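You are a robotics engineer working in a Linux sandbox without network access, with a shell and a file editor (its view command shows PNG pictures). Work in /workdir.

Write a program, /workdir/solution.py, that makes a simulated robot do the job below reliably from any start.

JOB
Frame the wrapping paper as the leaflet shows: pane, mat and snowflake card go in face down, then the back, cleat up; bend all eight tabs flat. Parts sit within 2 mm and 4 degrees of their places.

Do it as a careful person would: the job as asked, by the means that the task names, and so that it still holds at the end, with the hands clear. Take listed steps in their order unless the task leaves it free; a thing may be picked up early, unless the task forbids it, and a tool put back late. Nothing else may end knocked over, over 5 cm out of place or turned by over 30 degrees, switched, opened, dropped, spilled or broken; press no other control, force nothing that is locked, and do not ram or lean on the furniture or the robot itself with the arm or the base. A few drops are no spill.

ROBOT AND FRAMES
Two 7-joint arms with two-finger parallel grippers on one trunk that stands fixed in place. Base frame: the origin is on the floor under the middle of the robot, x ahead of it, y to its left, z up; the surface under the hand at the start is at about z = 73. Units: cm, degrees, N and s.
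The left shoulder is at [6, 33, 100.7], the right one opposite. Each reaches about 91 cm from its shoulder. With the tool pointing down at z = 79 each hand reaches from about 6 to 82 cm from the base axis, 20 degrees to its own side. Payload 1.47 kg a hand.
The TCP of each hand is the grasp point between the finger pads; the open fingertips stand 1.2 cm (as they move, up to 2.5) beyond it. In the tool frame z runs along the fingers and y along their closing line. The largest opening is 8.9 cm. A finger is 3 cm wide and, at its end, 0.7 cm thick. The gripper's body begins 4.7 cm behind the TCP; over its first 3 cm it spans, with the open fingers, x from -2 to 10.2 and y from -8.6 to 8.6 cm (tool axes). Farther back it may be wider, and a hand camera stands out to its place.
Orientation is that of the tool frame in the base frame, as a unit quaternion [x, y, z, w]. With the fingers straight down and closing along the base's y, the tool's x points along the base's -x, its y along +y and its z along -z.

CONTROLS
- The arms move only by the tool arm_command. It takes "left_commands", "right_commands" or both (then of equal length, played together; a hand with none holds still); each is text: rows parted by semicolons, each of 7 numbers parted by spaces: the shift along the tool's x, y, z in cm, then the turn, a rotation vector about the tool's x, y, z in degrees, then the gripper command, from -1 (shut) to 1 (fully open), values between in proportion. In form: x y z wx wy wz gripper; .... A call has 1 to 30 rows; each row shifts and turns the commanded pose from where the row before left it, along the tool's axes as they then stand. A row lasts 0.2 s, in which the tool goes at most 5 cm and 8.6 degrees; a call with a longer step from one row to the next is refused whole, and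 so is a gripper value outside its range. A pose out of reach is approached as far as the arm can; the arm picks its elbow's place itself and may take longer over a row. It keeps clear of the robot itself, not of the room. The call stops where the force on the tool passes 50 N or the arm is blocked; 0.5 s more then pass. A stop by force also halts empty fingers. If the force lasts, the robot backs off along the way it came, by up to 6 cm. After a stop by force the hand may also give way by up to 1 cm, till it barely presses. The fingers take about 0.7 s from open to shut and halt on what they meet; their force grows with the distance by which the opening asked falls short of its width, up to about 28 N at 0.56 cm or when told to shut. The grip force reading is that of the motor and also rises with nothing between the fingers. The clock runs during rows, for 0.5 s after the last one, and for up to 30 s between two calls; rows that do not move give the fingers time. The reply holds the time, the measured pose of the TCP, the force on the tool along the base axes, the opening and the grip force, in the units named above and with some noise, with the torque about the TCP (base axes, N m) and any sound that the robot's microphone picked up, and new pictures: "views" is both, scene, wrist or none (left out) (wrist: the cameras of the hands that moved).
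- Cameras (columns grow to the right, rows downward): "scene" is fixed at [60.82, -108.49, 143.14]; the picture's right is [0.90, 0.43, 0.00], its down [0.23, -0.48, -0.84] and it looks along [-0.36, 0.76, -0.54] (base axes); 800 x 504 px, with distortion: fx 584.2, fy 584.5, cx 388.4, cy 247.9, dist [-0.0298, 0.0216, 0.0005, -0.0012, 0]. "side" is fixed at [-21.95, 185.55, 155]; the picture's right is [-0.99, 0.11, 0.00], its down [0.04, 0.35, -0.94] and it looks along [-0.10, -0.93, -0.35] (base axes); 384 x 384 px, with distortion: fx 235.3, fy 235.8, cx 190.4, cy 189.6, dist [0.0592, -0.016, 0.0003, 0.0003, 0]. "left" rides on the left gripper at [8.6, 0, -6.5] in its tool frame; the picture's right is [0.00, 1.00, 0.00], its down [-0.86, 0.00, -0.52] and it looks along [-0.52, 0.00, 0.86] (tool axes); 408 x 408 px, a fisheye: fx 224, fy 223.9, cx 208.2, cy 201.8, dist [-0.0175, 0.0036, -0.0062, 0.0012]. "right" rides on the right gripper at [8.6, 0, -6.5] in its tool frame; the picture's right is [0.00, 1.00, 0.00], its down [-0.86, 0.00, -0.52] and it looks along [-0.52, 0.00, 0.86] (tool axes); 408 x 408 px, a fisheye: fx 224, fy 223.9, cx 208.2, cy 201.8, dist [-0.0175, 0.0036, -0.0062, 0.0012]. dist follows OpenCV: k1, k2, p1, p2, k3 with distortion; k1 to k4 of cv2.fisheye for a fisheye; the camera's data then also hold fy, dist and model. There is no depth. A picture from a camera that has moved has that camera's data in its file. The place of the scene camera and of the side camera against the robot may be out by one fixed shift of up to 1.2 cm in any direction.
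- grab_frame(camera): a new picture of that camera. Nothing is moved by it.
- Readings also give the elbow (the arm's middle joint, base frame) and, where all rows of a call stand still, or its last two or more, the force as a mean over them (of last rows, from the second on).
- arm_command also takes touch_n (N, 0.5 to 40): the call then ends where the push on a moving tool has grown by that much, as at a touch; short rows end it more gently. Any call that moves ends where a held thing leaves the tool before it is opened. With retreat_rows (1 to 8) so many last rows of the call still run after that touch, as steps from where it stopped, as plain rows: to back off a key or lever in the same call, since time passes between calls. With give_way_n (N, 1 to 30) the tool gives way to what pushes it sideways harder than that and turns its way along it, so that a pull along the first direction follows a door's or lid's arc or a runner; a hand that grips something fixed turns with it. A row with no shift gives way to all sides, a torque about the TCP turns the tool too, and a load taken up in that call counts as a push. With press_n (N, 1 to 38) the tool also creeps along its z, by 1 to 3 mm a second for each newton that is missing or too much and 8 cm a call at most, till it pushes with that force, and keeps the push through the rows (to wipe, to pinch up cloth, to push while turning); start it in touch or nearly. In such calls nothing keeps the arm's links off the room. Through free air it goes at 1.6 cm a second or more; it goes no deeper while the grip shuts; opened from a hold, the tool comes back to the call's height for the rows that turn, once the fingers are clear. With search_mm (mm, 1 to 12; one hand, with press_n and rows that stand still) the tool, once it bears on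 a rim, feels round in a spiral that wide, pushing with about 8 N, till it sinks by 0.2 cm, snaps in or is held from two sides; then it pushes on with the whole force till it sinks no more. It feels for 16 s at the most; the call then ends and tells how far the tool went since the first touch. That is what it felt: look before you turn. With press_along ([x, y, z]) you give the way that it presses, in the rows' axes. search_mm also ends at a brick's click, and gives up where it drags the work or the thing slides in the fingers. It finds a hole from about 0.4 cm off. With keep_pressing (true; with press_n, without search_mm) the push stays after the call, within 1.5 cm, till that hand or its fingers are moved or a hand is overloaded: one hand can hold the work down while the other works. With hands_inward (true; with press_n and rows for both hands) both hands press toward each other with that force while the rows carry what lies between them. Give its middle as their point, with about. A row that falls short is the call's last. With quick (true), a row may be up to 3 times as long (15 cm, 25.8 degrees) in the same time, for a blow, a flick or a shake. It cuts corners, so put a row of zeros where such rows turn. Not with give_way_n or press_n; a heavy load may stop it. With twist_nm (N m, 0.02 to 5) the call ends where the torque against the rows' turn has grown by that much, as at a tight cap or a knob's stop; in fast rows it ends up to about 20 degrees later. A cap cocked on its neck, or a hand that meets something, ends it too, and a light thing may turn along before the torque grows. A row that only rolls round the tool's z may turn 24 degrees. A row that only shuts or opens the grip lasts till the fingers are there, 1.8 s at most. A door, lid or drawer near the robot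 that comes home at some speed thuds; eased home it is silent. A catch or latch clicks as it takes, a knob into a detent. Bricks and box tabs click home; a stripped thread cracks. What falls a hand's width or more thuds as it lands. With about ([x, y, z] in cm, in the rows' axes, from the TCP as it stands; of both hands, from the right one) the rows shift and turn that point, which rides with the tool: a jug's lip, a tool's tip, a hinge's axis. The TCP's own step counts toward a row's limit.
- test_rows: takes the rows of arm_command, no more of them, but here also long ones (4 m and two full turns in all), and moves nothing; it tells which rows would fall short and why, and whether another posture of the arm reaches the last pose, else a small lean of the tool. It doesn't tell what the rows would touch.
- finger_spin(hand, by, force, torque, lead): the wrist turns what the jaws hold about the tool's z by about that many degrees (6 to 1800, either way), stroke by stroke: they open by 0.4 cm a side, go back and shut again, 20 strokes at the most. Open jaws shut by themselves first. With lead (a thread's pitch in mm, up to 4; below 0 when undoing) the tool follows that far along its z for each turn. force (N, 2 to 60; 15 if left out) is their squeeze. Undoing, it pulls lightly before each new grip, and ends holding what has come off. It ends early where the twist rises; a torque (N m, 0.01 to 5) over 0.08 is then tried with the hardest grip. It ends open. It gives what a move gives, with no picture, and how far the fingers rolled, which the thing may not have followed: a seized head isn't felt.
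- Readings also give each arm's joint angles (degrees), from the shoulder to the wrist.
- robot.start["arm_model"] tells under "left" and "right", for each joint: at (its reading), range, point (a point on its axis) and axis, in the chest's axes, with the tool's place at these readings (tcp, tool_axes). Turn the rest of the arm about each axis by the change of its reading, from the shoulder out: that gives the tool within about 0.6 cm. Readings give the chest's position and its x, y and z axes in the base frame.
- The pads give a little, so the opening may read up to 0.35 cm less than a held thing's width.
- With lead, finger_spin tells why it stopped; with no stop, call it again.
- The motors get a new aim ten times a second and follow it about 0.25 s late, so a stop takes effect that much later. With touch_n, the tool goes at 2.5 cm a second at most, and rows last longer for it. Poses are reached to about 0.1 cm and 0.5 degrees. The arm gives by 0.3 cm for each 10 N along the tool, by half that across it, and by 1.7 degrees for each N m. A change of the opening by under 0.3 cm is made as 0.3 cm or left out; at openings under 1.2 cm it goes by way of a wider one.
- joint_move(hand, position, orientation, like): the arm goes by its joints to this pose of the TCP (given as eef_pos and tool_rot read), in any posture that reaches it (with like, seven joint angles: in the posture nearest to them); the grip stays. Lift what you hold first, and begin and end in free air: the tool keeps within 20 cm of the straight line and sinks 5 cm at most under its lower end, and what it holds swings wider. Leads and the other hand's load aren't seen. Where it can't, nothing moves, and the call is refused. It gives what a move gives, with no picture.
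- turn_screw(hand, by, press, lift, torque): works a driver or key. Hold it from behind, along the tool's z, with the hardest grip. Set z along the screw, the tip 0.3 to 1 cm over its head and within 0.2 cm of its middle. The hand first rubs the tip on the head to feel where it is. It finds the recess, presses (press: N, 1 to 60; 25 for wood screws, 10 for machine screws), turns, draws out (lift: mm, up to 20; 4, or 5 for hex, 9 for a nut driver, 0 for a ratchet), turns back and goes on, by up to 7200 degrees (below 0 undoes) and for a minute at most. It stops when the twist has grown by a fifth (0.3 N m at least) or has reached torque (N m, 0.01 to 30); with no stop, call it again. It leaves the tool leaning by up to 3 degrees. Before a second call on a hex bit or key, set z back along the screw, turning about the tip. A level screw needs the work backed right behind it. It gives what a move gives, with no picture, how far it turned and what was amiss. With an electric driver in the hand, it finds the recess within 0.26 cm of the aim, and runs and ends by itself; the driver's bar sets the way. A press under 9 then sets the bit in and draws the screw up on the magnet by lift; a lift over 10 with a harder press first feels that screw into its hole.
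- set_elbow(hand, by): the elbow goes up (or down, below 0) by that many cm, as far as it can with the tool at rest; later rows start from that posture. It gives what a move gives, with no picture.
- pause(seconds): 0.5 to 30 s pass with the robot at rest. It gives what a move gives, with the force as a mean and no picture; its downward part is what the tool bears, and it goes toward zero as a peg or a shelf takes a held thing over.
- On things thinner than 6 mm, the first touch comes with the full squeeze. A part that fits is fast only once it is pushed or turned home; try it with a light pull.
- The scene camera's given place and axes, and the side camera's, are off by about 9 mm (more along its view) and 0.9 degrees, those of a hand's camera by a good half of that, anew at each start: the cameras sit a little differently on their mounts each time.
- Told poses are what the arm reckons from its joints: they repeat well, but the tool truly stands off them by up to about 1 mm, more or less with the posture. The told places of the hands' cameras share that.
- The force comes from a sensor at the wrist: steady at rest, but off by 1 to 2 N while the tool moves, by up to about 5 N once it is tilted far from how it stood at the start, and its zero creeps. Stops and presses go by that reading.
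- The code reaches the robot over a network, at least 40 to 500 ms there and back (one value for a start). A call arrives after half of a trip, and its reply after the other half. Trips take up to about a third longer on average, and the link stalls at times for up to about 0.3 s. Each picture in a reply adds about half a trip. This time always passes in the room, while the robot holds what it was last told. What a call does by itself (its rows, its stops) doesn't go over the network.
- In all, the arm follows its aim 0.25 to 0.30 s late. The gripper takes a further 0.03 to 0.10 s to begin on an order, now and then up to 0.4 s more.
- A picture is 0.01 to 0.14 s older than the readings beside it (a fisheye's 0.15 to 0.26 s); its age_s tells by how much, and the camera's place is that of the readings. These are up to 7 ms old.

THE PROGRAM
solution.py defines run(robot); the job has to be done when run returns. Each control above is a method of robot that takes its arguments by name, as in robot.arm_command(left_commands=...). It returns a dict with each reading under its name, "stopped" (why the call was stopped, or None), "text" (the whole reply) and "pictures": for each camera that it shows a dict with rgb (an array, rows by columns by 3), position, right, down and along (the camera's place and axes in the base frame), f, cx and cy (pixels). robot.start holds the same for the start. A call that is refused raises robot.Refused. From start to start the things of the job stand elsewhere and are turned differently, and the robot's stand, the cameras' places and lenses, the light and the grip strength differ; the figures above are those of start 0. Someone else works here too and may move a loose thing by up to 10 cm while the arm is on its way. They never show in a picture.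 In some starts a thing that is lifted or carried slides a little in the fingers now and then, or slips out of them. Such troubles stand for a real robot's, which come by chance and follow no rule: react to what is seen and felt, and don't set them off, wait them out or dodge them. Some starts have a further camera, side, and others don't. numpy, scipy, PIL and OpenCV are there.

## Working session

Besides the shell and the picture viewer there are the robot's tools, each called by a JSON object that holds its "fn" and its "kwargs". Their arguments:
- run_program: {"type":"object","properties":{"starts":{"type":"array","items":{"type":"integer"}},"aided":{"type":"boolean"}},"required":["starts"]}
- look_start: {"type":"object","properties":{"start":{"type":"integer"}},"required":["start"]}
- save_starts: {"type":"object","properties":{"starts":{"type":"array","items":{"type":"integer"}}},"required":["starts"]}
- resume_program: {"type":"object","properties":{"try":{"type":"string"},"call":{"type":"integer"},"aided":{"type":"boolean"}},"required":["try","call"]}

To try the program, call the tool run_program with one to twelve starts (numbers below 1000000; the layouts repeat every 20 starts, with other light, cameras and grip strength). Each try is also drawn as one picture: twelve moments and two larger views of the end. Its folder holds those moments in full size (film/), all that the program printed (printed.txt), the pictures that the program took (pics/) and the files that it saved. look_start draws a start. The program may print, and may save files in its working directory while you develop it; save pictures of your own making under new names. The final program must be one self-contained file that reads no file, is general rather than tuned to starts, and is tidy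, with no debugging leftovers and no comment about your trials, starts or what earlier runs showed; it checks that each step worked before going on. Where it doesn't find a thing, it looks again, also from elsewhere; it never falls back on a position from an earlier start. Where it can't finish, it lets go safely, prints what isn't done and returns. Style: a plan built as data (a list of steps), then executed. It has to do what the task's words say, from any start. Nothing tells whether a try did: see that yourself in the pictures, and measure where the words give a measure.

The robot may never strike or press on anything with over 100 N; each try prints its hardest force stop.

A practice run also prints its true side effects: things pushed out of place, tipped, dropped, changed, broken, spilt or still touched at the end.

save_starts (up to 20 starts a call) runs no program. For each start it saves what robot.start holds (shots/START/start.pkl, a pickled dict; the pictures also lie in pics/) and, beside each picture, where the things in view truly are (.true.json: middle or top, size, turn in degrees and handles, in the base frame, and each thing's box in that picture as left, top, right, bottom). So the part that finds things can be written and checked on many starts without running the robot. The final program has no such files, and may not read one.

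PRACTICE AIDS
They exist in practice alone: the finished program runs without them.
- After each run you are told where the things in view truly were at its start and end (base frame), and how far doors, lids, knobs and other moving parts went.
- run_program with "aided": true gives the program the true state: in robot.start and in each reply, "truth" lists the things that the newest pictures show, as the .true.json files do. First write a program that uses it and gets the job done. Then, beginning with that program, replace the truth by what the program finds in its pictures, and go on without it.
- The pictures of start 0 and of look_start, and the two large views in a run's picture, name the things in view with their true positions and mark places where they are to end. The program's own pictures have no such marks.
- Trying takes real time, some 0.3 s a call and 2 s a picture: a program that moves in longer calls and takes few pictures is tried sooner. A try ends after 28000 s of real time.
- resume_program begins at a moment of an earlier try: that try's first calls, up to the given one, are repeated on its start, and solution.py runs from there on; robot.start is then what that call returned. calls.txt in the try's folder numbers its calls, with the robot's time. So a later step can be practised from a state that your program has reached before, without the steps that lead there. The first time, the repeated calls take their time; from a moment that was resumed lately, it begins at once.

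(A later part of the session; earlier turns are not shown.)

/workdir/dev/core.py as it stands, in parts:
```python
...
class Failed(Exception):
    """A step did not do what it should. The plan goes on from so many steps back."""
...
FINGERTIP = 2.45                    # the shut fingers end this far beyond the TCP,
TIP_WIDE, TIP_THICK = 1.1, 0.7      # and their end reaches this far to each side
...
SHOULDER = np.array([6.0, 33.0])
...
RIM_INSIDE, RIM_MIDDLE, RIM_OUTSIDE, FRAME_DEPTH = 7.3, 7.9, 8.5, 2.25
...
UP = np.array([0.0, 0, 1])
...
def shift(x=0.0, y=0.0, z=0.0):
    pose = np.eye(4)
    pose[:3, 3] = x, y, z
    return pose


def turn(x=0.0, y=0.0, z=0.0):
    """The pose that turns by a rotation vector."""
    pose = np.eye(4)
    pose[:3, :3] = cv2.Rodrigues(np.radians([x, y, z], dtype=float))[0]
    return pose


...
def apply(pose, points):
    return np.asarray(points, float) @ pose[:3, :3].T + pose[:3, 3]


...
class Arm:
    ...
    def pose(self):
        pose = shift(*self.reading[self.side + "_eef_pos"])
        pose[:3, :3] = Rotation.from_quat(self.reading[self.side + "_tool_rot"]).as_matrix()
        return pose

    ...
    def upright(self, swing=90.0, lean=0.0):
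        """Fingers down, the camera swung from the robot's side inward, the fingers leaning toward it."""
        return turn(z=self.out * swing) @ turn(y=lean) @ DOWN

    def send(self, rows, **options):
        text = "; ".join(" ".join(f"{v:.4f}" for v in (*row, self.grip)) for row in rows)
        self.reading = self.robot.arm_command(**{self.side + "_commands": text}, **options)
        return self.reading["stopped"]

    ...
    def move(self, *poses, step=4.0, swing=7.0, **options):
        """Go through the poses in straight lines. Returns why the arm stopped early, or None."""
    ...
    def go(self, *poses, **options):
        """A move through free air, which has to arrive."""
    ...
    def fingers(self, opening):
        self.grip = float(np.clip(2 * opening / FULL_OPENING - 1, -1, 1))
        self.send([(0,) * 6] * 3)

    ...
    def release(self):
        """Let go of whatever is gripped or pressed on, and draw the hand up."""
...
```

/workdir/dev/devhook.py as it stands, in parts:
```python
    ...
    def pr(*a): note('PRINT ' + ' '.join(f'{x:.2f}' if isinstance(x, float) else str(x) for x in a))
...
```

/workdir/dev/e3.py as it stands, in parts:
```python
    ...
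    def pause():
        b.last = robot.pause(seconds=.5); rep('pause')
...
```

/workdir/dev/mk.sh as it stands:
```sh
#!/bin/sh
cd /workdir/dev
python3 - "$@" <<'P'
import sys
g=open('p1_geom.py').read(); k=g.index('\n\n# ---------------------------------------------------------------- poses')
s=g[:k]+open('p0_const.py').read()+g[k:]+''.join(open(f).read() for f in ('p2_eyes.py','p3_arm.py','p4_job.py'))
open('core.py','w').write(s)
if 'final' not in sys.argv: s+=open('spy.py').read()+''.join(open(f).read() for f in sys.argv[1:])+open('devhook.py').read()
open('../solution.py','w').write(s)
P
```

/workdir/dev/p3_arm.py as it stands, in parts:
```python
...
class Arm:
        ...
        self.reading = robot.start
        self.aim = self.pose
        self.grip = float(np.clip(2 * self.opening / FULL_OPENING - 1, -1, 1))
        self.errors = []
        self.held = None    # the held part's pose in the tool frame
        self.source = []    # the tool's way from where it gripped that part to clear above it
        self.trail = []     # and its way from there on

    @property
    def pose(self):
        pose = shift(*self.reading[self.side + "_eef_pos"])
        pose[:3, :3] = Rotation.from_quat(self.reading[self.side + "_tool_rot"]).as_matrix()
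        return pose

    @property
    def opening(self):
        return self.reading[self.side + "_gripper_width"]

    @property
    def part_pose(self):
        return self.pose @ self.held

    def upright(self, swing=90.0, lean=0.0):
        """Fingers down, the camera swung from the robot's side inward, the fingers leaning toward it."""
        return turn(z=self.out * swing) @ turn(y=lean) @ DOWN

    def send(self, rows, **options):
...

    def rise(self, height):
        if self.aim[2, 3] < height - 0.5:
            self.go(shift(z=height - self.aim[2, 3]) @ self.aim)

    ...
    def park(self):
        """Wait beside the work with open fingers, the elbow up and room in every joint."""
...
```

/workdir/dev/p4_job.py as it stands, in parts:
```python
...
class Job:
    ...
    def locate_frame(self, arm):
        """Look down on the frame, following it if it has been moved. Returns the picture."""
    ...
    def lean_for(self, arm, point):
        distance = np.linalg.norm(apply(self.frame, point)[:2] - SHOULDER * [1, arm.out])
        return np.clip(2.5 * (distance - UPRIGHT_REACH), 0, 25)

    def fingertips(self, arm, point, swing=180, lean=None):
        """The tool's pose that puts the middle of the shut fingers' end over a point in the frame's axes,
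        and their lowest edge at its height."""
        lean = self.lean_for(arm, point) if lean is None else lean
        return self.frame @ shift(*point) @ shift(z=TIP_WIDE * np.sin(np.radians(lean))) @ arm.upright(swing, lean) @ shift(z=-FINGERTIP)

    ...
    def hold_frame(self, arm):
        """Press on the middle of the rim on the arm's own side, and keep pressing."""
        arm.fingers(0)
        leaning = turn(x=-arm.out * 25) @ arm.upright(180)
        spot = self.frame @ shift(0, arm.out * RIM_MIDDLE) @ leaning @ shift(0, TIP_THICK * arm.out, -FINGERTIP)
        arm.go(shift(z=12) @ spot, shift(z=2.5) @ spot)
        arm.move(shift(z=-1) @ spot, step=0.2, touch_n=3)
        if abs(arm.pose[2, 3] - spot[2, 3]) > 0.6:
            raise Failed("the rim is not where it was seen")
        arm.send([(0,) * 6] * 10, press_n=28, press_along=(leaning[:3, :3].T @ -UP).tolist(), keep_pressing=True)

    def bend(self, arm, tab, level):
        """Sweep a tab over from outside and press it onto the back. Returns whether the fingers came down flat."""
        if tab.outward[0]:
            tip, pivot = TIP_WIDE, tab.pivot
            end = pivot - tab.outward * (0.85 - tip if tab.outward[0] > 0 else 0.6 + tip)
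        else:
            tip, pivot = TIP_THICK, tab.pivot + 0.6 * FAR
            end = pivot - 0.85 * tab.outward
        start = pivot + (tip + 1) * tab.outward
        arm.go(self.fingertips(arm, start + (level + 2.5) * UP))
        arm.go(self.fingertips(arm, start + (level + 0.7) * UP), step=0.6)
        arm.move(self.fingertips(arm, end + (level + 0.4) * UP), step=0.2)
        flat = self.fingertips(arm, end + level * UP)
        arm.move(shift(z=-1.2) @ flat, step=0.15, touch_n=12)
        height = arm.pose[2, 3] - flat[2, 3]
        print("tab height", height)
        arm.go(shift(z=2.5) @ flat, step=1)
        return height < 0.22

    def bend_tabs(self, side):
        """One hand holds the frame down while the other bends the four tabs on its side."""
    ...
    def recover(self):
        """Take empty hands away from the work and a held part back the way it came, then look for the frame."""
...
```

{"fn": "run_program", "kwargs": {"starts": [1210,5312,7713,20014,316,99918,4419]}}

```text
start 1210: the program ran to its end; ended at 637 s after 342 calls; force stops 0; side effects: none; picture: runs/020_start1210/film.png
truly, at the start (base frame, cm): clear pane middle [40.3, 20.0, 81.5], turned -90.0 degrees; green window mat middle [55.3, 20.0, 81.5], turned -90.0 degrees; snowflake paper card middle [57.3, -26.0, 81.5], turned -90.0 degrees; cleated frame back middle [44.2, -22.8, 74.7], turned 75.0 degrees; lower left white frame tab middle [43.8, 4.4, 76.7], turned to 95.0 degrees (shut 0.0, open 100.0); white picture frame middle [47.4, -3.0, 75.0], turned -90.0 degrees; picture project board middle [55.4, -3.0, 75.1], turned -90.0 degrees; picture leaflet middle [72.5, -3.0, 87.2], turned -90.0 degrees; peppermint box middle [33.0,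 48.0, 74.4], turned -180.0 degrees; shirt gift box middle [55.2, 46.5, 74.7], turned -90.0 degrees; folded green t-shirt middle [58.3, 46.6, 74.4], turned -90.0 degrees
truly, at the end (base frame, cm): clear pane middle [48.6, -2.7, 75.0], turned -87.0 degrees; green window mat middle [48.7, -2.6, 75.3], turned -87.0 degrees; snowflake paper card middle [48.6, -2.8, 75.6], turned -87.0 degrees; cleated frame back middle [48.5, -2.7, 76.6], turned 93.0 degrees; peppermint box middle [33.0, 48.0, 74.4], turned -180.0 degrees; shirt gift box middle [55.2, 46.5, 74.7], turned -90.0 degrees; lower right white frame tab middle [45.3, -9.7, 76.1], turned to -0.0 degrees (shut 0.0, open 100.0); folded green t-shirt middle [58.3, 46.6, 74.4], turned -90.0 degrees; near right white frame tab middle [41.9, -6.7, 76.1], turned to 0.0 degrees (shut 0.0, open 100.0); upper right white frame tab middle [52.5, -9.4, 76.1], turned to -0.0 degrees (shut 0.0, open 100.0); far right white frame tab middle [55.5, -6.0, 76.1], turned to 0.1 degrees (shut 0.0, open 100.0)
truly, parts that move: lower left white frame tab turns from 0 (shut) to 100 (open) degrees: 95 at the start, -0 to 95 on the way, -0 at the end; lower right white frame tab turns from 0 (shut) to 100 (open) degrees: 95 at the start, -0 to 95 on the way, -0 at the end; far right white frame tab turns from 0 (shut) to 100 (open) degrees: 95 at the start, 0.1 to 95 on the way, 0.1 at the end; upper left white frame tab turns from 0 (shut) to 100 (open) degrees: 95 at the start, -0 to 95 on the way, -0 at the end; upper right white frame tab turns from 0 (shut) to 100 (open) degrees: 95 at the start, -0 to 95 on the way, -0 at the end; far left white frame tab turns from 0 (shut) to 100 (open) degrees: 95 at the start, 0.9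 to 95 on the way, 0.9 at the end; near right white frame tab turns from 0 (shut) to 100 (open) degrees: 95 at the start, 0 to 95 on the way, 0 at the end; near left white frame tab turns from 0 (shut) to 100 (open) degrees: 95 at the start, -0 to 95 on the way, -0 at the end

start 5312: the program ran to its end; ended at 616 s after 344 calls; force stops 0; side effects: none; picture: runs/020_start5312/film.png
truly, at the start (base frame, cm): clear pane middle [45.3, 30.0, 81.5], turned -90.0 degrees; green window mat middle [60.3, 30.0, 81.5], turned -90.0 degrees; snowflake paper card middle [62.3, -16.0, 81.5], turned -90.0 degrees; cleated frame back middle [50.3, -17.7, 74.7], turned 67.0 degrees; white picture frame middle [52.4, 7.0, 75.0], turned -90.0 degrees; picture project board middle [60.4, 7.0, 75.1], turned -90.0 degrees
truly, at the end (base frame, cm): clear pane middle [53.6, 6.7, 75.0], turned -91.0 degrees; green window mat middle [53.6, 6.7, 75.3], turned -91.0 degrees; snowflake paper card middle [53.5, 6.7, 75.6], turned -91.0 degrees; cleated frame back middle [53.5, 6.7, 76.6], turned 89.0 degrees; peppermint box middle [38.0, 58.0, 74.4], turned -180.0 degrees; upper left white frame tab middle [57.2, 13.4, 76.1], turned to -0.0 degrees (shut 0.0, open 100.0); near right white frame tab middle [46.6, 3.2, 76.1], turned to -0.0 degrees (shut 0.0, open 100.0); white picture frame middle [53.5, 6.7, 75.0], turned -91.0 degrees; far left white frame tab middle [60.3, 10.2, 76.1], turned to 0.7 degrees (shut 0.0, open 100.0); shirt gift box middle [60.2, 56.5, 74.7], turned -90.0 degrees
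truly, parts that move: far right white frame tab turns from 0 (shut) to 100 (open) degrees: 95 at the start, 0.7 to 95 on the way, 0.7 at the end; near left white frame tab turns from 0 (shut) to 100 (open) degrees: 95 at the start, -0 to 95 on the way, -0 at the end; upper right white frame tab turns from 0 (shut) to 100 (open) degrees: 95 at the start, -0 to 95 on the way, -0 at the end; near right white frame tab turns from 0 (shut) to 100 (open) degrees: 95 at the start, -0 to 95 on the way, -0 at the end; lower right white frame tab turns from 0 (shut) to 100 (open) degrees: 95 at the start, -0 to 95 on the way, -0 at the end; lower left white frame tab turns from 0 (shut) to 100 (open) degrees: 95 at the start, -0 to 95 on the way, -0 at the end; upper left white frame tab turns from 0 (shut) to 100 (open) degrees: 95 at the start, -0 to 95 on the way, -0 at the end; far left white frame tab turns from 0 (shut) to 100 (open) degrees: 95 at the start, 0.7 to 95 on the way, 0.7 at the end

start 7713: the program ran to its end; ended at 633 s after 342 calls; force stops 0; side effects: none; picture: runs/020_start7713/film.png
truly, at the start (base frame, cm): clear pane middle [45.3, 25.0, 81.5], turned -90.0 degrees; green window mat middle [60.3, 25.0, 81.5], turned -90.0 degrees; snowflake paper card middle [62.3, -21.0, 81.5], turned -90.0 degrees; cleated frame back middle [44.7, -25.3, 74.7], turned 78.0 degrees; lower right white frame tab middle [48.8, -5.4, 76.7], turned to 95.0 degrees (shut 0.0, open 100.0); upper right white frame tab middle [56.0, -5.4, 76.7], turned to 95.0 degrees (shut 0.0, open 100.0); white picture frame middle [52.4, 2.0, 75.0], turned -90.0 degrees; lower left white frame tab middle [48.8, 9.4, 76.7], turned to 95.0 degrees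 (shut 0.0, open 100.0); picture project board middle [60.4, 2.0, 75.1], turned -90.0 degrees; upper left white frame tab middle [56.0, 9.4, 76.7], turned to 95.0 degrees (shut 0.0, open 100.0); picture leaflet middle [77.5, 2.0, 87.2], turned -90.0 degrees
truly, at the end (base frame, cm): clear pane middle [53.4, 2.1, 75.0], turned -90.0 degrees; green window mat middle [53.4, 2.1, 75.3], turned -90.0 degrees; snowflake paper card middle [53.4, 2.0, 75.6], turned -90.0 degrees; cleated frame back middle [53.3, 2.0, 76.6], turned 90.0 degrees; peppermint box middle [38.0, 53.0, 74.4], turned -180.0 degrees; shirt gift box middle [60.2, 51.5, 74.7], turned -90.0 degrees; lower right white frame tab middle [49.7, -4.7, 76.1], turned to -0.0 degrees (shut 0.0, open 100.0); folded green t-shirt middle [63.3, 51.6, 74.4], turned -90.0 degrees; near right white frame tab middle [46.5, -1.6, 76.1], turned to -0.0 degrees (shut 0.0, open 100.0)
truly, parts that move: lower right white frame tab turns from 0 (shut) to 100 (open) degrees: 95 at the start, -0 to 95 on the way, -0 at the end; upper right white frame tab turns from 0 (shut) to 100 (open) degrees: 95 at the start, -0 to 95 on the way, -0 at the end; lower left white frame tab turns from 0 (shut) to 100 (open) degrees: 95 at the start, -0 to 95 on the way, -0 at the end; upper left white frame tab turns from 0 (shut) to 100 (open) degrees: 95 at the start, -0 to 95 on the way, -0 at the end; far left white frame tab turns from 0 (shut) to 100 (open) degrees: 95 at the start, 0.7 to 95 on the way, 0.7 at the end; far right white frame tab turns from 0 (shut) to 100 (open) degrees: 95 at the start, 0 to 95 on the way, -0 at the end; near left white frame tab turns from 0 (shut) to 100 (open) degrees: 95 at the start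, -0 to 95 on the way, -0 at the end; near right white frame tab turns from 0 (shut) to 100 (open) degrees: 95 at the start, -0 to 95 on the way, -0 at the end

start 20014: the program ran to its end; ended at 606 s after 342 calls; force stops 0; side effects: none; picture: runs/020_start20014/film.png
truly, at the start (base frame, cm): clear pane middle [40.3, 30.0, 81.5], turned -90.0 degrees; green window mat middle [55.3, 30.0, 81.5], turned -90.0 degrees; snowflake paper card middle [57.3, -16.0, 81.5], turned -90.0 degrees; cleated frame back middle [41.9, -20.1, 74.7], turned 38.0 degrees; lower right white frame tab middle [43.8, -0.4, 76.7], turned to 95.0 degrees (shut 0.0, open 100.0); white picture frame middle [47.4, 7.0, 75.0], turned -90.0 degrees; picture project board middle [55.4, 7.0, 75.1], turned -90.0 degrees; picture leaflet middle [72.5, 7.0, 87.2], turned -90.0 degrees; shirt gift box middle [55.2, 56.5, 74.7], turned -90.0 degrees; folded green t-shirt middle [58.3, 56.6, 74.4], turned -90.0 degrees; peppermint box middle [33.0, 58.0, 74.4], turned -180.0 degrees
truly, at the end (base frame, cm): clear pane middle [48.7, 6.9, 75.0], turned -91.0 degrees; green window mat middle [48.7, 6.9, 75.3], turned -91.0 degrees; snowflake paper card middle [48.6, 6.8, 75.6], turned -91.0 degrees; cleated frame back middle [48.6, 6.8, 76.6], turned 89.0 degrees; peppermint box middle [33.0, 58.0, 74.4], turned -180.0 degrees; far left white frame tab middle [55.4, 10.3, 76.1], turned to 0.3 degrees (shut 0.0, open 100.0); white picture frame middle [48.6, 6.8, 75.0], turned -91.0 degrees; shirt gift box middle [55.2, 56.5, 74.7], turned -90.0 degrees; near right white frame tab middle [41.7, 3.4, 76.1], turned to -0.0 degrees (shut 0.0, open 100.0);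 folded green t-shirt middle [58.3, 56.6, 74.4], turned -90.0 degrees
truly, parts that move: lower right white frame tab turns from 0 (shut) to 100 (open) degrees: 95 at the start, -0 to 95 on the way, -0 at the end; upper right white frame tab turns from 0 (shut) to 100 (open) degrees: 95 at the start, -0 to 95 on the way, -0 at the end; far right white frame tab turns from 0 (shut) to 100 (open) degrees: 95 at the start, 0 to 95 on the way, -0 at the end; far left white frame tab turns from 0 (shut) to 100 (open) degrees: 95 at the start, 0.3 to 95 on the way, 0.3 at the end; upper left white frame tab turns from 0 (shut) to 100 (open) degrees: 95 at the start, -0 to 95 on the way, -0 at the end; lower left white frame tab turns from 0 (shut) to 100 (open) degrees: 95 at the start, -0 to 95 on the way, -0 at the end; near right white frame tab turns from 0 (shut) to 100 (open) degrees: 95 at the start, -0 to 95 on the way, -0 at the end; near left white frame tab turns from 0 (shut) to 100 (open) degrees: 95 at the start, 0.4 to 95 on the way, 0.4 at the end

start 316: the program ran to its end; ended at 678 s after 341 calls; force stops 0; side effects: none; picture: runs/020_start316/film.png
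truly, at the start (base frame, cm): clear pane middle [40.3, 30.0, 81.5], turned -90.0 degrees; green window mat middle [55.3, 30.0, 81.5], turned -90.0 degrees; snowflake paper card middle [57.3, -16.0, 81.5], turned -90.0 degrees; cleated frame back middle [46.3, -24.7, 74.7], turned -78.0 degrees; white picture frame middle [47.4, 7.0, 75.0], turned -90.0 degrees; picture project board middle [55.4, 7.0, 75.1], turned -90.0 degrees; picture leaflet middle [72.5, 7.0, 87.2], turned -90.0 degrees
truly, at the end (base frame, cm): clear pane middle [48.7, 6.8, 75.0], turned -91.0 degrees; green window mat middle [48.7, 6.9, 75.3], turned -91.0 degrees; snowflake paper card middle [48.7, 6.8, 75.6], turned -91.0 degrees; cleated frame back middle [48.7, 6.8, 76.6], turned -91.0 degrees; peppermint box middle [33.0, 58.0, 74.4], turned -180.0 degrees; far left white frame tab middle [55.5, 10.3, 76.1], turned to 0.0 degrees (shut 0.0, open 100.0); white picture frame middle [48.6, 6.8, 75.0], turned -91.0 degrees; shirt gift box middle [55.2, 56.5, 74.7], turned -90.0 degrees; near right white frame tab middle [41.8, 3.3, 76.1], turned to -0.0 degrees (shut 0.0, open 100.0); folded green t-shirt middle [58.3, 56.6, 74.4], turned -90.0 degrees
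truly, parts that move: upper right white frame tab turns from 0 (shut) to 100 (open) degrees: 95 at the start, -0 to 95 on the way, -0 at the end; near right white frame tab turns from 0 (shut) to 100 (open) degrees: 95 at the start, -0 to 95 on the way, -0 at the end; lower right white frame tab turns from 0 (shut) to 100 (open) degrees: 95 at the start, -0 to 95 on the way, -0 at the end; far right white frame tab turns from 0 (shut) to 100 (open) degrees: 95 at the start, 0 to 95 on the way, 0 at the end; far left white frame tab turns from 0 (shut) to 100 (open) degrees: 95 at the start, 0 to 95 on the way, 0 at the end; upper left white frame tab turns from 0 (shut) to 100 (open) degrees: 95 at the start, -0 to 95 on the way, -0 at the end; lower left white frame tab turns from 0 (shut) to 100 (open) degrees: 95 at the start, -0 to 95 on the way, -0 at the end; near left white frame tab turns from 0 (shut) to 100 (open) degrees: 95 at the start, -0 to 95 on the way, -0 at the end

start 99918: the program ran to its end; ended at 631 s after 342 calls; force stops 0; side effects: none; picture: runs/020_start99918/film.png
truly, at the start (base frame, cm): clear pane middle [50.3, 15.0, 81.5], turned -90.0 degrees; green window mat middle [65.3, 15.0, 81.5], turned -90.0 degrees; snowflake paper card middle [67.3, -31.0, 81.5], turned -90.0 degrees; cleated frame back middle [56.3, -33.1, 74.7], turned -172.0 degrees; upper right white frame tab middle [61.0, -15.4, 76.7], turned to 95.0 degrees (shut 0.0, open 100.0); near right white frame tab middle [50.0, -11.6, 76.7], turned to 95.0 degrees (shut 0.0, open 100.0); white picture frame middle [57.4, -8.0, 75.0], turned -90.0 degrees; lower left white frame tab middle [53.8, -0.6, 76.7], turned to 95.0 degrees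 (shut 0.0, open 100.0); picture project board middle [65.4, -8.0, 75.1], turned -90.0 degrees; picture leaflet middle [82.5, -8.0, 87.2], turned -90.0 degrees; upper left white frame tab middle [61.0, -0.6, 76.7], turned to 95.0 degrees (shut 0.0, open 100.0)
truly, at the end (base frame, cm): clear pane middle [59.1, -8.4, 75.0], turned -94.0 degrees; green window mat middle [59.2, -8.4, 75.3], turned -94.0 degrees; snowflake paper card middle [59.1, -8.5, 75.6], turned -94.0 degrees; cleated frame back middle [59.0, -8.5, 76.6], turned -94.0 degrees; peppermint box middle [43.0, 43.0, 74.4], turned -180.0 degrees; lower right white frame tab middle [55.1, -15.1, 76.1], turned to -0.0 degrees (shut 0.0, open 100.0); near right white frame tab middle [52.1, -11.7, 76.1], turned to 0.0 degrees (shut 0.0, open 100.0); shirt gift box middle [65.2, 41.5, 74.7], turned -90.0 degrees; upper right white frame tab middle [62.2, -15.6, 76.1], turned to -0.0 degrees (shut 0.0, open 100.0); folded green t-shirt middle [68.3, 41.6, 74.4], turned -90.0 degrees; near left white frame tab middle [52.5, -4.5, 76.1], turned to 0.2 degrees (shut 0.0, open 100.0)
truly, parts that move: upper right white frame tab turns from 0 (shut) to 100 (open) degrees: 95 at the start, -0 to 95 on the way, -0 at the end; near right white frame tab turns from 0 (shut) to 100 (open) degrees: 95 at the start, 0 to 95 on the way, 0 at the end; lower left white frame tab turns from 0 (shut) to 100 (open) degrees: 95 at the start, -0 to 95 on the way, -0 at the end; upper left white frame tab turns from 0 (shut) to 100 (open) degrees: 95 at the start, -0 to 95 on the way, -0 at the end; lower right white frame tab turns from 0 (shut) to 100 (open) degrees: 95 at the start, -0 to 95 on the way, -0 at the end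; far right white frame tab turns from 0 (shut) to 100 (open) degrees: 95 at the start, 0 to 95 on the way, 0 at the end; far left white frame tab turns from 0 (shut) to 100 (open) degrees: 95 at the start, -0 to 95 on the way, -0 at the end; near left white frame tab turns from 0 (shut) to 100 (open) degrees: 95 at the start, 0.2 to 95 on the way, 0.2 at the end

start 4419: the program ran to its end; ended at 665 s after 341 calls; force stops 0; side effects: none; picture: runs/020_start4419/film.png
truly, at the start (base frame, cm): clear pane middle [45.3, 20.0, 81.5], turned -90.0 degrees; green window mat middle [60.3, 20.0, 81.5], turned -90.0 degrees; snowflake paper card middle [62.3, -26.0, 81.5], turned -90.0 degrees; cleated frame back middle [44.6, -30.5, 74.7], turned 150.0 degrees; white picture frame middle [52.4, -3.0, 75.0], turned -90.0 degrees; picture project board middle [60.4, -3.0, 75.1], turned -90.0 degrees; picture leaflet middle [77.5, -3.0, 87.2], turned -90.0 degrees
truly, at the end (base frame, cm): clear pane middle [53.3, -2.8, 75.0], turned -89.0 degrees; green window mat middle [53.3, -2.8, 75.3], turned -89.0 degrees; snowflake paper card middle [53.3, -2.9, 75.6], turned -89.0 degrees; cleated frame back middle [53.3, -2.9, 76.6], turned 91.0 degrees; peppermint box middle [38.0, 48.0, 74.4], turned -180.0 degrees; lower right white frame tab middle [49.7, -9.7, 76.1], turned to -0.0 degrees (shut 0.0, open 100.0); shirt gift box middle [60.2, 46.5, 74.7], turned -90.0 degrees; near right white frame tab middle [46.5, -6.5, 76.1], turned to -0.0 degrees (shut 0.0, open 100.0); folded green t-shirt middle [63.3, 46.6, 74.4], turned -90.0 degrees; upper right white frame tab middle [56.9, -9.6, 76.1], turned to -0.0 degrees (shut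 0.0, open 100.0)
truly, parts that move: far right white frame tab turns from 0 (shut) to 100 (open) degrees: 95 at the start, 0 to 95 on the way, 0 at the end; upper right white frame tab turns from 0 (shut) to 100 (open) degrees: 95 at the start, -0 to 95 on the way, -0 at the end; near right white frame tab turns from 0 (shut) to 100 (open) degrees: 95 at the start, -0 to 95 on the way, -0 at the end; lower right white frame tab turns from 0 (shut) to 100 (open) degrees: 95 at the start, -0 to 95 on the way, -0 at the end; far left white frame tab turns from 0 (shut) to 100 (open) degrees: 95 at the start, 0.2 to 95 on the way, 0.2 at the end; lower left white frame tab turns from 0 (shut) to 100 (open) degrees: 95 at the start, -0 to 95 on the way, -0 at the end; upper left white frame tab turns from 0 (shut) to 100 (open) degrees: 95 at the start, -0 to 95 on the way, -0 at the end; near left white frame tab turns from 0 (shut) to 100 (open) degrees: 95 at the start, -0 to 95 on the way, -0 at the end
```

```bash
cd /workdir/dev; cat > pr.sh <<'P'
#!/bin/sh
# pr.sh RUNPREFIX : condensed prints
for d in /workdir/runs/$1*; do echo "== ${d##*/}"; grep -E "PRINT|EXC|NONE|Error|REFUSED" $d/moves.txt | grep -v "find_standing card NONE" | sed 's/  # //; s/PRINT //; s/tab height //; s/edge above/e/; s/held frame/hf/; s/seat \([a-z]*\) .* /\1 /; s/Done: .*/DONE/; s/ [0-9.]*s$//' | cut -c1-${2:-150} | tr '\n' '|'; echo; done
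P
chmod +x pr.sh; ./pr.sh 020
```

```text
== 020_start1210
e -0.05|pane -0.03|e 0.06|mat -0.05|e 0.02|card -0.04|back height 0.06|back -0.07|hf True|level -0.08|0.09|0.08|0.07|0.10|hf True|level 0.01|0.08|0.07|0.06|0.06|DONE|
== 020_start20014
e 0.04|pane -0.03|e -0.00|mat -0.03|e 0.03|card -0.04|back height 0.03|back -0.08|hf True|level -0.03|0.10|0.07|0.09|0.08|hf True|level -0.09|0.08|0.06|0.08|0.12|DONE|
== 020_start316
e 0.04|pane -0.02|e 0.02|mat -0.02|e 0.03|card -0.07|back height 0.01|back -0.08|hf True|level -0.13|0.04|0.04|0.04|0.04|hf True|level -0.09|0.10|0.07|0.07|0.08|DONE|
== 020_start4419
e 0.04|pane -0.04|e 0.08|mat 0.01|e -0.04|card -0.04|back height -0.02|back -0.09|hf True|level -0.11|0.10|0.09|0.08|0.10|hf True|level -0.09|0.06|0.05|0.05|0.06|DONE|
== 020_start5312
e 0.03|pane -0.03|find_standing mat NONE|e 0.03|mat -0.01|e -0.01|card -0.04|back height 0.04|back -0.05|hf True|level -0.09|0.07|0.08|0.07|0.03|hf True|level -0.05|0.09|0.04|0.04|0.06|DONE|
== 020_start7713
e -0.02|pane -0.04|e 0.06|mat -0.03|e -0.01|card -0.03|back height -0.01|back -0.07|hf True|level -0.07|0.09|0.09|0.09|0.10|hf True|level -0.05|0.07|0.06|0.07|0.06|DONE|
== 020_start99918
e -0.03|pane -0.04|e -0.02|mat -0.02|e -0.03|card -0.03|back height 0.05|back -0.10|hf True|level -0.10|0.11|0.09|0.09|0.11|hf True|level -0.08|0.12|0.07|0.06|0.06|DONE|
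```

```bash
cd /workdir/dev; for s in 99918 1210; do grep "fit_frame" ../runs/020_start$s/moves.txt | tail -8 | sed 's/  # fit_frame frame //; s/ [0-9.]*s$//' | tr '\n' ' '; echo; done; awk '/seat back/{f=1} f' ../runs/020_start99918/moves.txt | grep -vE "pause|search|PIC" | sed -n '6,22p' | cut -c1-125
```

```text
[57.98, -7.93, 76.19] h-0.22 [57.89, -7.91, 76.19] h-0.25 [57.89, -7.89, 76.19] h-0.18 [58.3, -8.15, 76.19] h-0.20 [58.13, -7.95, 76.19] h1.31 [58.15, -7.96, 76.19] h1.29 [58.49, -7.87, 76.19] h1.53 [58.99, -8.51, 76.19] h-3.62 
[47.64, -3.0, 76.09] h0.56 [47.65, -3.03, 76.09] h0.50 [47.65, -2.9, 76.09] h0.53 [48.04, -3.11, 76.09] h0.48 [48.16, -2.95, 76.09] h2.55 [48.2, -3.03, 76.09] h2.50 [48.45, -2.81, 76.09] h3.11 [48.51, -2.9, 76.09] h3.00 
  # fit_frame frame [57.89, -7.89, 76.19] h-0.18 0.0s
256 t448.7 arm_c l [59.82, -0.34, 93.72] F[0.4, -0.1, 0.0] w0.0 q[28, 27, -1, 86, 16, 59, -70]  
257 t452.5 arm_c l [57.96, 0.36, 81.3] F[1.0, -0.2, 0.5] w0.0 q[33, 32, -7, 102, 42, 41, -4]  
258 t456.2 arm_c l [57.98, 0.32, 78.63] F[1.1, -0.2, 0.7] w0.0 q[32, 35, -6, 102, 43, 39, -6] stopped in row 15 (left hand): 
259 t458.9 arm_c l [58.35, 0.11, 78.57] F[-6.8, 4.1, 27.4] w0.0 q[31, 36, -5, 101, 44, 38, -7]  
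260 t460.2 arm_c r [37.93, -33.99, 105.99] F[-0.1, 0.2, 0.2] w0.0 q[17, -32, -14, 130, -7, 81, -83]  
261 t464.4 arm_c r [52.23, -9.87, 90.84] F[0.1, 0.4, 0.2] w0.0 q[12, 5, 16, 125, -14, 37, 39]  
  # fit_frame frame [58.3, -8.15, 76.19] h-0.20 0.0s
  # PRINT held frame True
264 t467.2 arm_c r [55.81, -13.08, 81.05] F[-0.1, 0.4, 0.4] w0.0 q[8, 25, 14, 112, -8, 43, 27]  
265 t470.8 arm_c r [55.73, -13.18, 78.44] F[0.0, 0.1, 0.2] w0.0 q[8, 27, 13, 112, -9, 40, 28] stopped in row 15 (right hand):
266 t472.5 arm_c r [55.86, -13.14, 81.0] F[-0.1, 0.3, 0.1] w0.0 q[8, 25, 14, 111, -8, 44, 28]  
  # PRINT level -0.10
267 t473.8 arm_c r [67.76, -11.75, 81.0] F[-0.1, 0.4, 0.2] w0.0 q[10, 46, 11, 75, -10, 59, 24]  
268 t475.0 arm_c r [67.82, -11.81, 79.14] F[0.0, 0.1, 0.0] w0.0 q[11, 48, 11, 76, -10, 57, 24]  
269 t477.8 arm_c r [65.91, -11.79, 78.97] F[0.9, 0.2, 1.8] w0.0 q[10, 44, 11, 83, -10, 53, 25]  
270 t479.9 arm_c r [65.85, -11.8, 78.65] F[-0.1, 0.7, 2.5] w0.0 q[10, 44, 11, 83, -10, 53, 25] stopped in row 8 (right hand):
```

```bash
cd /workdir/dev; grep mounts ../runs/020_start99918/moves.txt | tail -1; grep -n "seat back" -A8 ../runs/020_start99918/moves.txt | cut -c1-90 | head -9
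cat > e9.py <<'P'

def run(robot):
    job = Job(robot); job.frame = shift(57.89, -7.9, 76.19)
    job.left.mount, job.right.mount = np.array(MOUNTS)
    arm = job.left
    for variant in ('ff', 'fb', 'gw'):
        job.locate_frame(arm)
        arm.fingers(0)
        leaning = turn(x=-arm.out * 25) @ arm.upright(180)
        spot = job.frame @ shift(0, arm.out * RIM_MIDDLE) @ leaning @ shift(0, TIP_THICK * arm.out, -FINGERTIP)
        arm.go(shift(z=12) @ spot, shift(z=2.5) @ spot)
        arm.move(shift(z=-1) @ spot, step=0.2, touch_n=3)
        R = arm.pose[:3, :3].T; p0 = arm.pose[:3, 3]
        opt = dict(press_n=28, press_along=(R @ -UP).tolist(), keep_pressing=True)
        radial = np.r_[p0[:2] - SHOULDER * [1, arm.out], 0]; radial /= np.linalg.norm(radial)
        def rep(t):
            arm.reading = robot.pause(seconds=0.6); print(variant, t, (arm.pose[:3, 3] - p0).round(2).tolist(), arm.reading['left_force'])
        if variant == 'ff':
            arm.send([(*(R @ radial * -0.55 / 4), 0, 0, 0)] * 4 + [(0,) * 6] * 6, **opt); rep('1')
        if variant == 'fb':
            arm.send([(0,) * 6] * 10, **opt); rep('1')
            for k in range(2):
                F = np.array(arm.reading['left_force']) * [1, 1, 0]
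                arm.send([(*(R @ F * 0.025 / 2), 0, 0, 0)] * 2 + [(0,) * 6] * 6, **opt); rep('2')
        if variant == 'gw':
            try: arm.send([(0,) * 6] * 15, give_way_n=2, **opt); rep('1')
            except robot.Refused as e: print(e)
        arm.release()
    job.locate_frame(arm)
P
echo "MOUNTS=$(grep mounts ../runs/020_start99918/moves.txt | tail -1 | grep -oE '\[\[.*\]\]')" >> e9.py; ./mk.sh e9.py
```

```text
  # mounts [57.33, -7.96, 76.19] h-0.06 [[-0.81, 0.11, 0.45, 0.05, -0.35, -0.01], [-0.14, -0.13, 0.25, 0.27, 0.03, 0.03]] miss 0.19
351:  # PRINT seat back 0.01 -0.09 -0.08 -0.10
352-250 t437.2 arm_c r [57.85, -2.25, 84.15] F[-0.1, 0.4, 0.0] w0.0 q[44, 34, -16, 92, 11,
353-251 t439.3 arm_c r [52.21, -21.88, 100.76] F[0.1, 0.1, 0.0] w0.0 q[45, -12, -29, 126, 
354-252 t442.3 joint r [37.99, -34.0, 105.98] F[-0.2, -0.1, 0.1] w0.0 q[17, -32, -14, 130,
355-253 t445.3 arm_c l [59.82, -0.31, 93.7] F[0.5, 0.0, -0.1] w8.83 q[28, 27, -1, 86, 16, 
356-254 t446.5 pause l [59.84, -0.32, 93.75] F[0.5, 0.0, 0.2] w8.83 q[28, 27, -1, 86, 16, 
357-254 t446.5 pause r [37.99, -34.0, 105.97] F[-0.2, 0.3, 0.0] w0.0 q[17, -32, -14, 130, 
358-255 PIC 34 left 
359-  # search_frame frame [57.89, -7.91, 76.19] h2.75 0.0s
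```

{"fn": "resume_program", "kwargs": {"try": "020_start99918", "call": 252}}

```text
start 99918: the program ran to its end; ended at 521 s after 37 calls; force stops 0; side effects: none; picture: runs/021_start99918/film.png
truly, at the start (base frame, cm): clear pane middle [50.3, 15.0, 81.5], turned -90.0 degrees; green window mat middle [65.3, 15.0, 81.5], turned -90.0 degrees; snowflake paper card middle [67.3, -31.0, 81.5], turned -90.0 degrees; cleated frame back middle [56.3, -33.1, 74.7], turned -172.0 degrees; upper right white frame tab middle [61.0, -15.4, 76.7], turned to 95.0 degrees (shut 0.0, open 100.0); near right white frame tab middle [50.0, -11.6, 76.7], turned to 95.0 degrees (shut 0.0, open 100.0); white picture frame middle [57.4, -8.0, 75.0], turned -90.0 degrees; lower left white frame tab middle [53.8, -0.6, 76.7], turned to 95.0 degrees (shut 0.0, open 100.0); picture project board middle [65.4, -8.0, 75.1], turned -90.0 degrees; picture leaflet middle [82.5, -8.0, 87.2], turned -90.0 degrees; upper left white frame tab middle [61.0, -0.6, 76.7], turned to 95.0 degrees (shut 0.0, open 100.0)
truly, at the end (base frame, cm): clear pane middle [57.7, -7.5, 75.0], turned -86.0 degrees; green window mat middle [57.8, -7.5, 75.3], turned -86.0 degrees; snowflake paper card middle [57.7, -7.6, 75.6], turned -86.0 degrees; cleated frame back middle [57.6, -7.6, 76.6], turned -86.0 degrees; upper left white frame tab middle [60.7, 0.1, 76.7], turned to 95.0 degrees (shut 0.0, open 100.0); lower left white frame tab middle [53.6, -0.4, 76.7], turned to 95.0 degrees (shut 0.0, open 100.0); far left white frame tab middle [64.8, -3.5, 76.7], turned to 95.0 degrees (shut 0.0, open 100.0); near left white frame tab middle [50.0, -4.5, 76.7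], turned to 95.0 degrees (shut 0.0, open 100.0); white picture frame middle [57.6, -7.5, 75.0], turned -86.0 degrees; far right white frame tab middle [65.3, -10.6, 76.7], turned to 95.0 degrees (shut 0.0, open 100.0); picture project board middle [65.4, -8.0, 75.1], turned -90.0 degrees; near right white frame tab middle [50.5, -11.6, 76.7], turned to 95.0 degrees (shut 0.0, open 100.0); upper right white frame tab middle [61.7, -14.7, 76.7], turned to 95.0 degrees (shut 0.0, open 100.0); lower right white frame tab middle [54.5, -15.2, 76.7], turned to 95.0 degrees (shut 0.0, open 100.0); picture leaflet middle [82.5, -8.0, 87.2], turned -90.0 degrees
truly, parts that move: upper right white frame tab turns from 0 (shut) to 100 (open) degrees: 95 at the start, 95 to 95 on the way, 95 at the end; near right white frame tab turns from 0 (shut) to 100 (open) degrees: 95 at the start, 95 to 95 on the way, 95 at the end; lower left white frame tab turns from 0 (shut) to 100 (open) degrees: 95 at the start, 95 to 95 on the way, 95 at the end; upper left white frame tab turns from 0 (shut) to 100 (open) degrees: 95 at the start, 95 to 95 on the way, 95 at the end; lower right white frame tab turns from 0 (shut) to 100 (open) degrees: 95 at the start, 95 to 95 on the way, 95 at the end; far left white frame tab turns from 0 (shut) to 100 (open) degrees: 95 at the start, 95 to 95 on the way, 95 at the end; near left white frame tab turns from 0 (shut) to 100 (open) degrees: 95 at the start, 95 to 95 on the way, 95 at the end; far right white frame tab turns from 0 (shut) to 100 (open) degrees: 95 at the start, 95 to 95 on the way, 95 at the end
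```

```bash
cd /workdir/dev; grep -E "PRINT|fit_frame|EXC|Error" ../runs/021*/moves.txt | cut -c1-200
```

```text
  # fit_frame frame [57.93, -7.88, 76.19] h-0.21 0.1s
  # PRINT ff 1 [0.05, 0.0, -0.04] [-4.0, 1.9, 27.5]
  # fit_frame frame [57.75, -7.75, 76.19] h0.56 0.0s
  # PRINT fb 1 [0.35, -0.19, -0.02] [-7.4, 4.3, 29.1]
  # PRINT fb 2 [0.34, -0.19, -0.02] [-3.5, 1.5, 26.9]
  # PRINT fb 2 [0.34, -0.19, -0.02] [-1.4, 1.1, 27.3]
  # fit_frame frame [57.73, -7.61, 76.19] h2.03 0.0s
  # PRINT gw 1 [0.28, -0.11, -0.05] [-0.6, 0.9, 28.5]
  # fit_frame frame [57.61, -7.5, 76.19] h3.74 0.0s
```

```bash
cd /workdir/dev; python3 - <<'P'
s=open('p4_job.py').read()
s=s.replace('''        arm.send([(0,) * 6] * 10, press_n=28, press_along=(leaning[:3, :3].T @ -UP).tolist(), keep_pressing=True)
''','''        away = np.r_[arm.from_shoulder(spot[:3, 3]), 0]
        arm.press_down(28, -0.55 * away / np.linalg.norm(away))   # against the arm's outward give under load
        for _ in range(2):
            arm.press_down(28, 0.03 * arm.force * [1, 1, 0])      # takes the sideways load off the frame
        print("hold", *arm.force)
        if arm.force[2] < 15:
            raise Failed("the frame is not held down")
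''')
s=s.replace('''        distance = np.linalg.norm(apply(self.frame, point)[:2] - SHOULDER * [1, arm.out])
''','''        distance = np.linalg.norm(arm.from_shoulder(apply(self.frame, point)))
''')
s=s.replace('''        start = pivot + (tip + 1) * tab.outward
        arm.go(self.fingertips(arm, start + (level + 2.5) * UP))
        arm.go(self.fingertips(arm, start + (level + 0.7) * UP), step=0.6)
        arm.move(self.fingertips(arm, end + (level + 0.4) * UP), step=0.2)
''','''        start, halfway = (pivot + (tip + way) * tab.outward for way in (1, -0.5))
        arm.go(self.fingertips(arm, start + (level + 2.5) * UP))
        arm.go(self.fingertips(arm, start + (level + 0.8) * UP), step=0.6)
        arm.move(self.fingertips(arm, halfway + (level + 0.72) * UP), self.fingertips(arm, end + (level + 0.35) * UP), step=0.2)
''')
open('p4_job.py','w').write(s)
s=open('p3_arm.py').read()
s=s.replace('''    @property
    def part_pose(self):
        return self.pose @ self.held
''','''    @property
    def force(self):
        return np.array(self.reading[self.side + "_force"])

    @property
    def part_pose(self):
        return self.pose @ self.held

    def from_shoulder(self, point):
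        return point[:2] - SHOULDER * [1, self.out]
''')
s=s.replace('''    def rise(self''','''    def press_down(self, force, sideways):
        """Push straight down while shifting a little, and keep pushing afterwards."""
        to_tool = self.pose[:3, :3].T
        self.send([(*to_tool @ sideways / 4, 0, 0, 0)] * 4 + [(0,) * 6] * 6,
                  press_n=force, press_along=(to_tool @ -UP).tolist(), keep_pressing=True)

    def rise(self''')
open('p3_arm.py','w').write(s)
P
cat > e10.py <<'P'

STATES = {99918: ((57.89, -7.9, 76.19), [[-0.81, 0.11, 0.45, 0.05, -0.35, -0.01], [-0.14, -0.13, 0.25, 0.27, 0.03, 0.03]]),
          31: ((62.5, 7.2, 76.27), [[.36,.25,.33,-.06,.49,.41], [.31,.24,.07,-.27,-.12,.13]])}
def run(robot):
    job = Job(robot); f, m = STATES[99918 if robot.start['time'] > 400 else 31]
    job.frame = shift(*f); job.left.mount, job.right.mount = np.array(m)
    for arm in job.arms: arm.park()
    for side in ('right', 'left'):
        try: job.bend_tabs(side)
        except Failed as e: print(e); job.recover()
P
./mk.sh e10.py
```

```text
(no output)
```

{"fn": "resume_program", "kwargs": {"try": "020_start99918", "call": 252}}

```text
start 99918: the program ran to its end; ended at 646 s after 96 calls; force stops 0; side effects: none; picture: runs/022_start99918/film.png
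truly, at the start (base frame, cm): clear pane middle [50.3, 15.0, 81.5], turned -90.0 degrees; green window mat middle [65.3, 15.0, 81.5], turned -90.0 degrees; snowflake paper card middle [67.3, -31.0, 81.5], turned -90.0 degrees; cleated frame back middle [56.3, -33.1, 74.7], turned -172.0 degrees; upper right white frame tab middle [61.0, -15.4, 76.7], turned to 95.0 degrees (shut 0.0, open 100.0); near right white frame tab middle [50.0, -11.6, 76.7], turned to 95.0 degrees (shut 0.0, open 100.0); white picture frame middle [57.4, -8.0, 75.0], turned -90.0 degrees; lower left white frame tab middle [53.8, -0.6, 76.7], turned to 95.0 degrees (shut 0.0, open 100.0); picture project board middle [65.4, -8.0, 75.1], turned -90.0 degrees; picture leaflet middle [82.5, -8.0, 87.2], turned -90.0 degrees; upper left white frame tab middle [61.0, -0.6, 76.7], turned to 95.0 degrees (shut 0.0, open 100.0)
truly, at the end (base frame, cm): cleated frame back middle [57.7, -7.9, 76.6], turned -92.0 degrees; peppermint box middle [43.0, 43.0, 74.4], turned -180.0 degrees; lower right white frame tab middle [53.9, -14.6, 76.1], turned to -0.0 degrees (shut 0.0, open 100.0); near right white frame tab middle [50.8, -11.2, 76.1], turned to -0.0 degrees (shut 0.0, open 100.0); upper right white frame tab middle [61.1, -14.8, 76.1], turned to -0.0 degrees (shut 0.0, open 100.0); shirt gift box middle [65.2, 41.5, 74.7], turned -90.0 degrees; near left white frame tab middle [51.1, -4.1, 76.1], turned to 0.1 degrees (shut 0.0, open 100.0); folded green t-shirt middle [68.3, 41.6, 74.4], turned -90.0 degrees
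truly, parts that move: upper right white frame tab turns from 0 (shut) to 100 (open) degrees: 95 at the start, -0 to 95 on the way, -0 at the end; near right white frame tab turns from 0 (shut) to 100 (open) degrees: 95 at the start, -0 to 95 on the way, -0 at the end; lower left white frame tab turns from 0 (shut) to 100 (open) degrees: 95 at the start, -0 to 95 on the way, -0 at the end; upper left white frame tab turns from 0 (shut) to 100 (open) degrees: 95 at the start, -0 to 95 on the way, -0 at the end; lower right white frame tab turns from 0 (shut) to 100 (open) degrees: 95 at the start, -0 to 95 on the way, -0 at the end; far left white frame tab turns from 0 (shut) to 100 (open) degrees: 95 at the start, -0 to 95 on the way, -0 at the end; far right white frame tab turns from 0 (shut) to 100 (open) degrees: 95 at the start, 0 to 95 on the way, 0 at the end; near left white frame tab turns from 0 (shut) to 100 (open) degrees: 0.1 at the start, 0.1 to 0.1 on the way, 0.1 at the end
```

{"fn": "resume_program", "kwargs": {"try": "015_start31", "call": 181}}

```text
start 31: the program ran to its end; ended at 481 s after 96 calls; force stops 0; side effects: none; picture: runs/023_start31/film.png
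truly, at the start (base frame, cm): clear pane middle [55.3, 30.0, 81.5], turned -90.0 degrees; green window mat middle [70.3, 30.0, 81.5], turned -90.0 degrees; snowflake paper card middle [72.3, -16.0, 81.5], turned -90.0 degrees; cleated frame back middle [59.7, -23.8, 74.7], turned 163.0 degrees; white picture frame middle [62.4, 7.0, 75.0], turned -90.0 degrees; picture project board middle [70.4, 7.0, 75.1], turned -90.0 degrees
truly, at the end (base frame, cm): clear pane middle [61.9, 7.0, 75.0], turned -89.0 degrees; green window mat middle [61.8, 7.0, 75.3], turned -89.0 degrees; snowflake paper card middle [61.8, 6.8, 75.6], turned -89.0 degrees; cleated frame back middle [61.8, 6.9, 76.6], turned -89.0 degrees; peppermint box middle [48.0, 58.0, 74.4], turned -180.0 degrees
truly, parts that move: near right white frame tab turns from 0 (shut) to 100 (open) degrees: 95 at the start, -0 to 95 on the way, -0 at the end; upper right white frame tab turns from 0 (shut) to 100 (open) degrees: 95 at the start, -0 to 95 on the way, -0 at the end; lower right white frame tab turns from 0 (shut) to 100 (open) degrees: 95 at the start, -0 to 95 on the way, -0 at the end; upper left white frame tab turns from 0 (shut) to 100 (open) degrees: 95 at the start, -0 to 95 on the way, -0 at the end; lower left white frame tab turns from 0 (shut) to 100 (open) degrees: 95 at the start, -0 to 95 on the way, -0 at the end; far left white frame tab turns from 0 (shut) to 100 (open) degrees: 95 at the start, -0 to 95 on the way, -0 at the end; far right white frame tab turns from 0 (shut) to 100 (open) degrees: 95 at the start, -0 to 95 on the way, -0 at the end; near left white frame tab turns from 0 (shut) to 100 (open) degrees: 95 at the start, -0 to 95 on the way, -0 at the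 end
```

```bash
cd /workdir/dev; ./pr.sh 022; ./pr.sh 023; for d in ../runs/02[23]*; do grep "fit_frame" $d/moves.txt | sed 's/  # fit_frame frame //; s/ [0-9.]*s$//' | tr '\n' ' '; echo; done
```

```text
== 022_start99918
hold -0.70 0.20 28.20|hf True|level -0.06|0.08|0.05|0.04|0.04|hold -1.10 0.50 27.70|hf True|level -0.08|0.08|0.09|0.07|0.08|
== 023_start31
hold -0.80 0.30 27.50|hf True|level -0.12|0.18|0.05|0.08|0.09|hold -1.30 0.20 28.40|hf True|level -0.19|0.07|0.03|0.03|0.06|
[57.9, -7.92, 76.19] h-0.26 [57.97, -7.93, 76.19] h-0.27 [57.56, -7.59, 76.19] h1.52 [57.53, -7.57, 76.19] h1.53 [57.56, -7.57, 76.19] h1.62 [57.66, -7.83, 76.19] h-2.18 
[62.58, 7.27, 76.27] h-0.29 [62.54, 7.04, 76.27] h-0.16 [62.33, 7.46, 76.27] h2.46 [62.2, 7.41, 76.27] h2.60 [62.39, 7.41, 76.27] h2.57 [61.75, 7.08, 76.27] h0.89 
```

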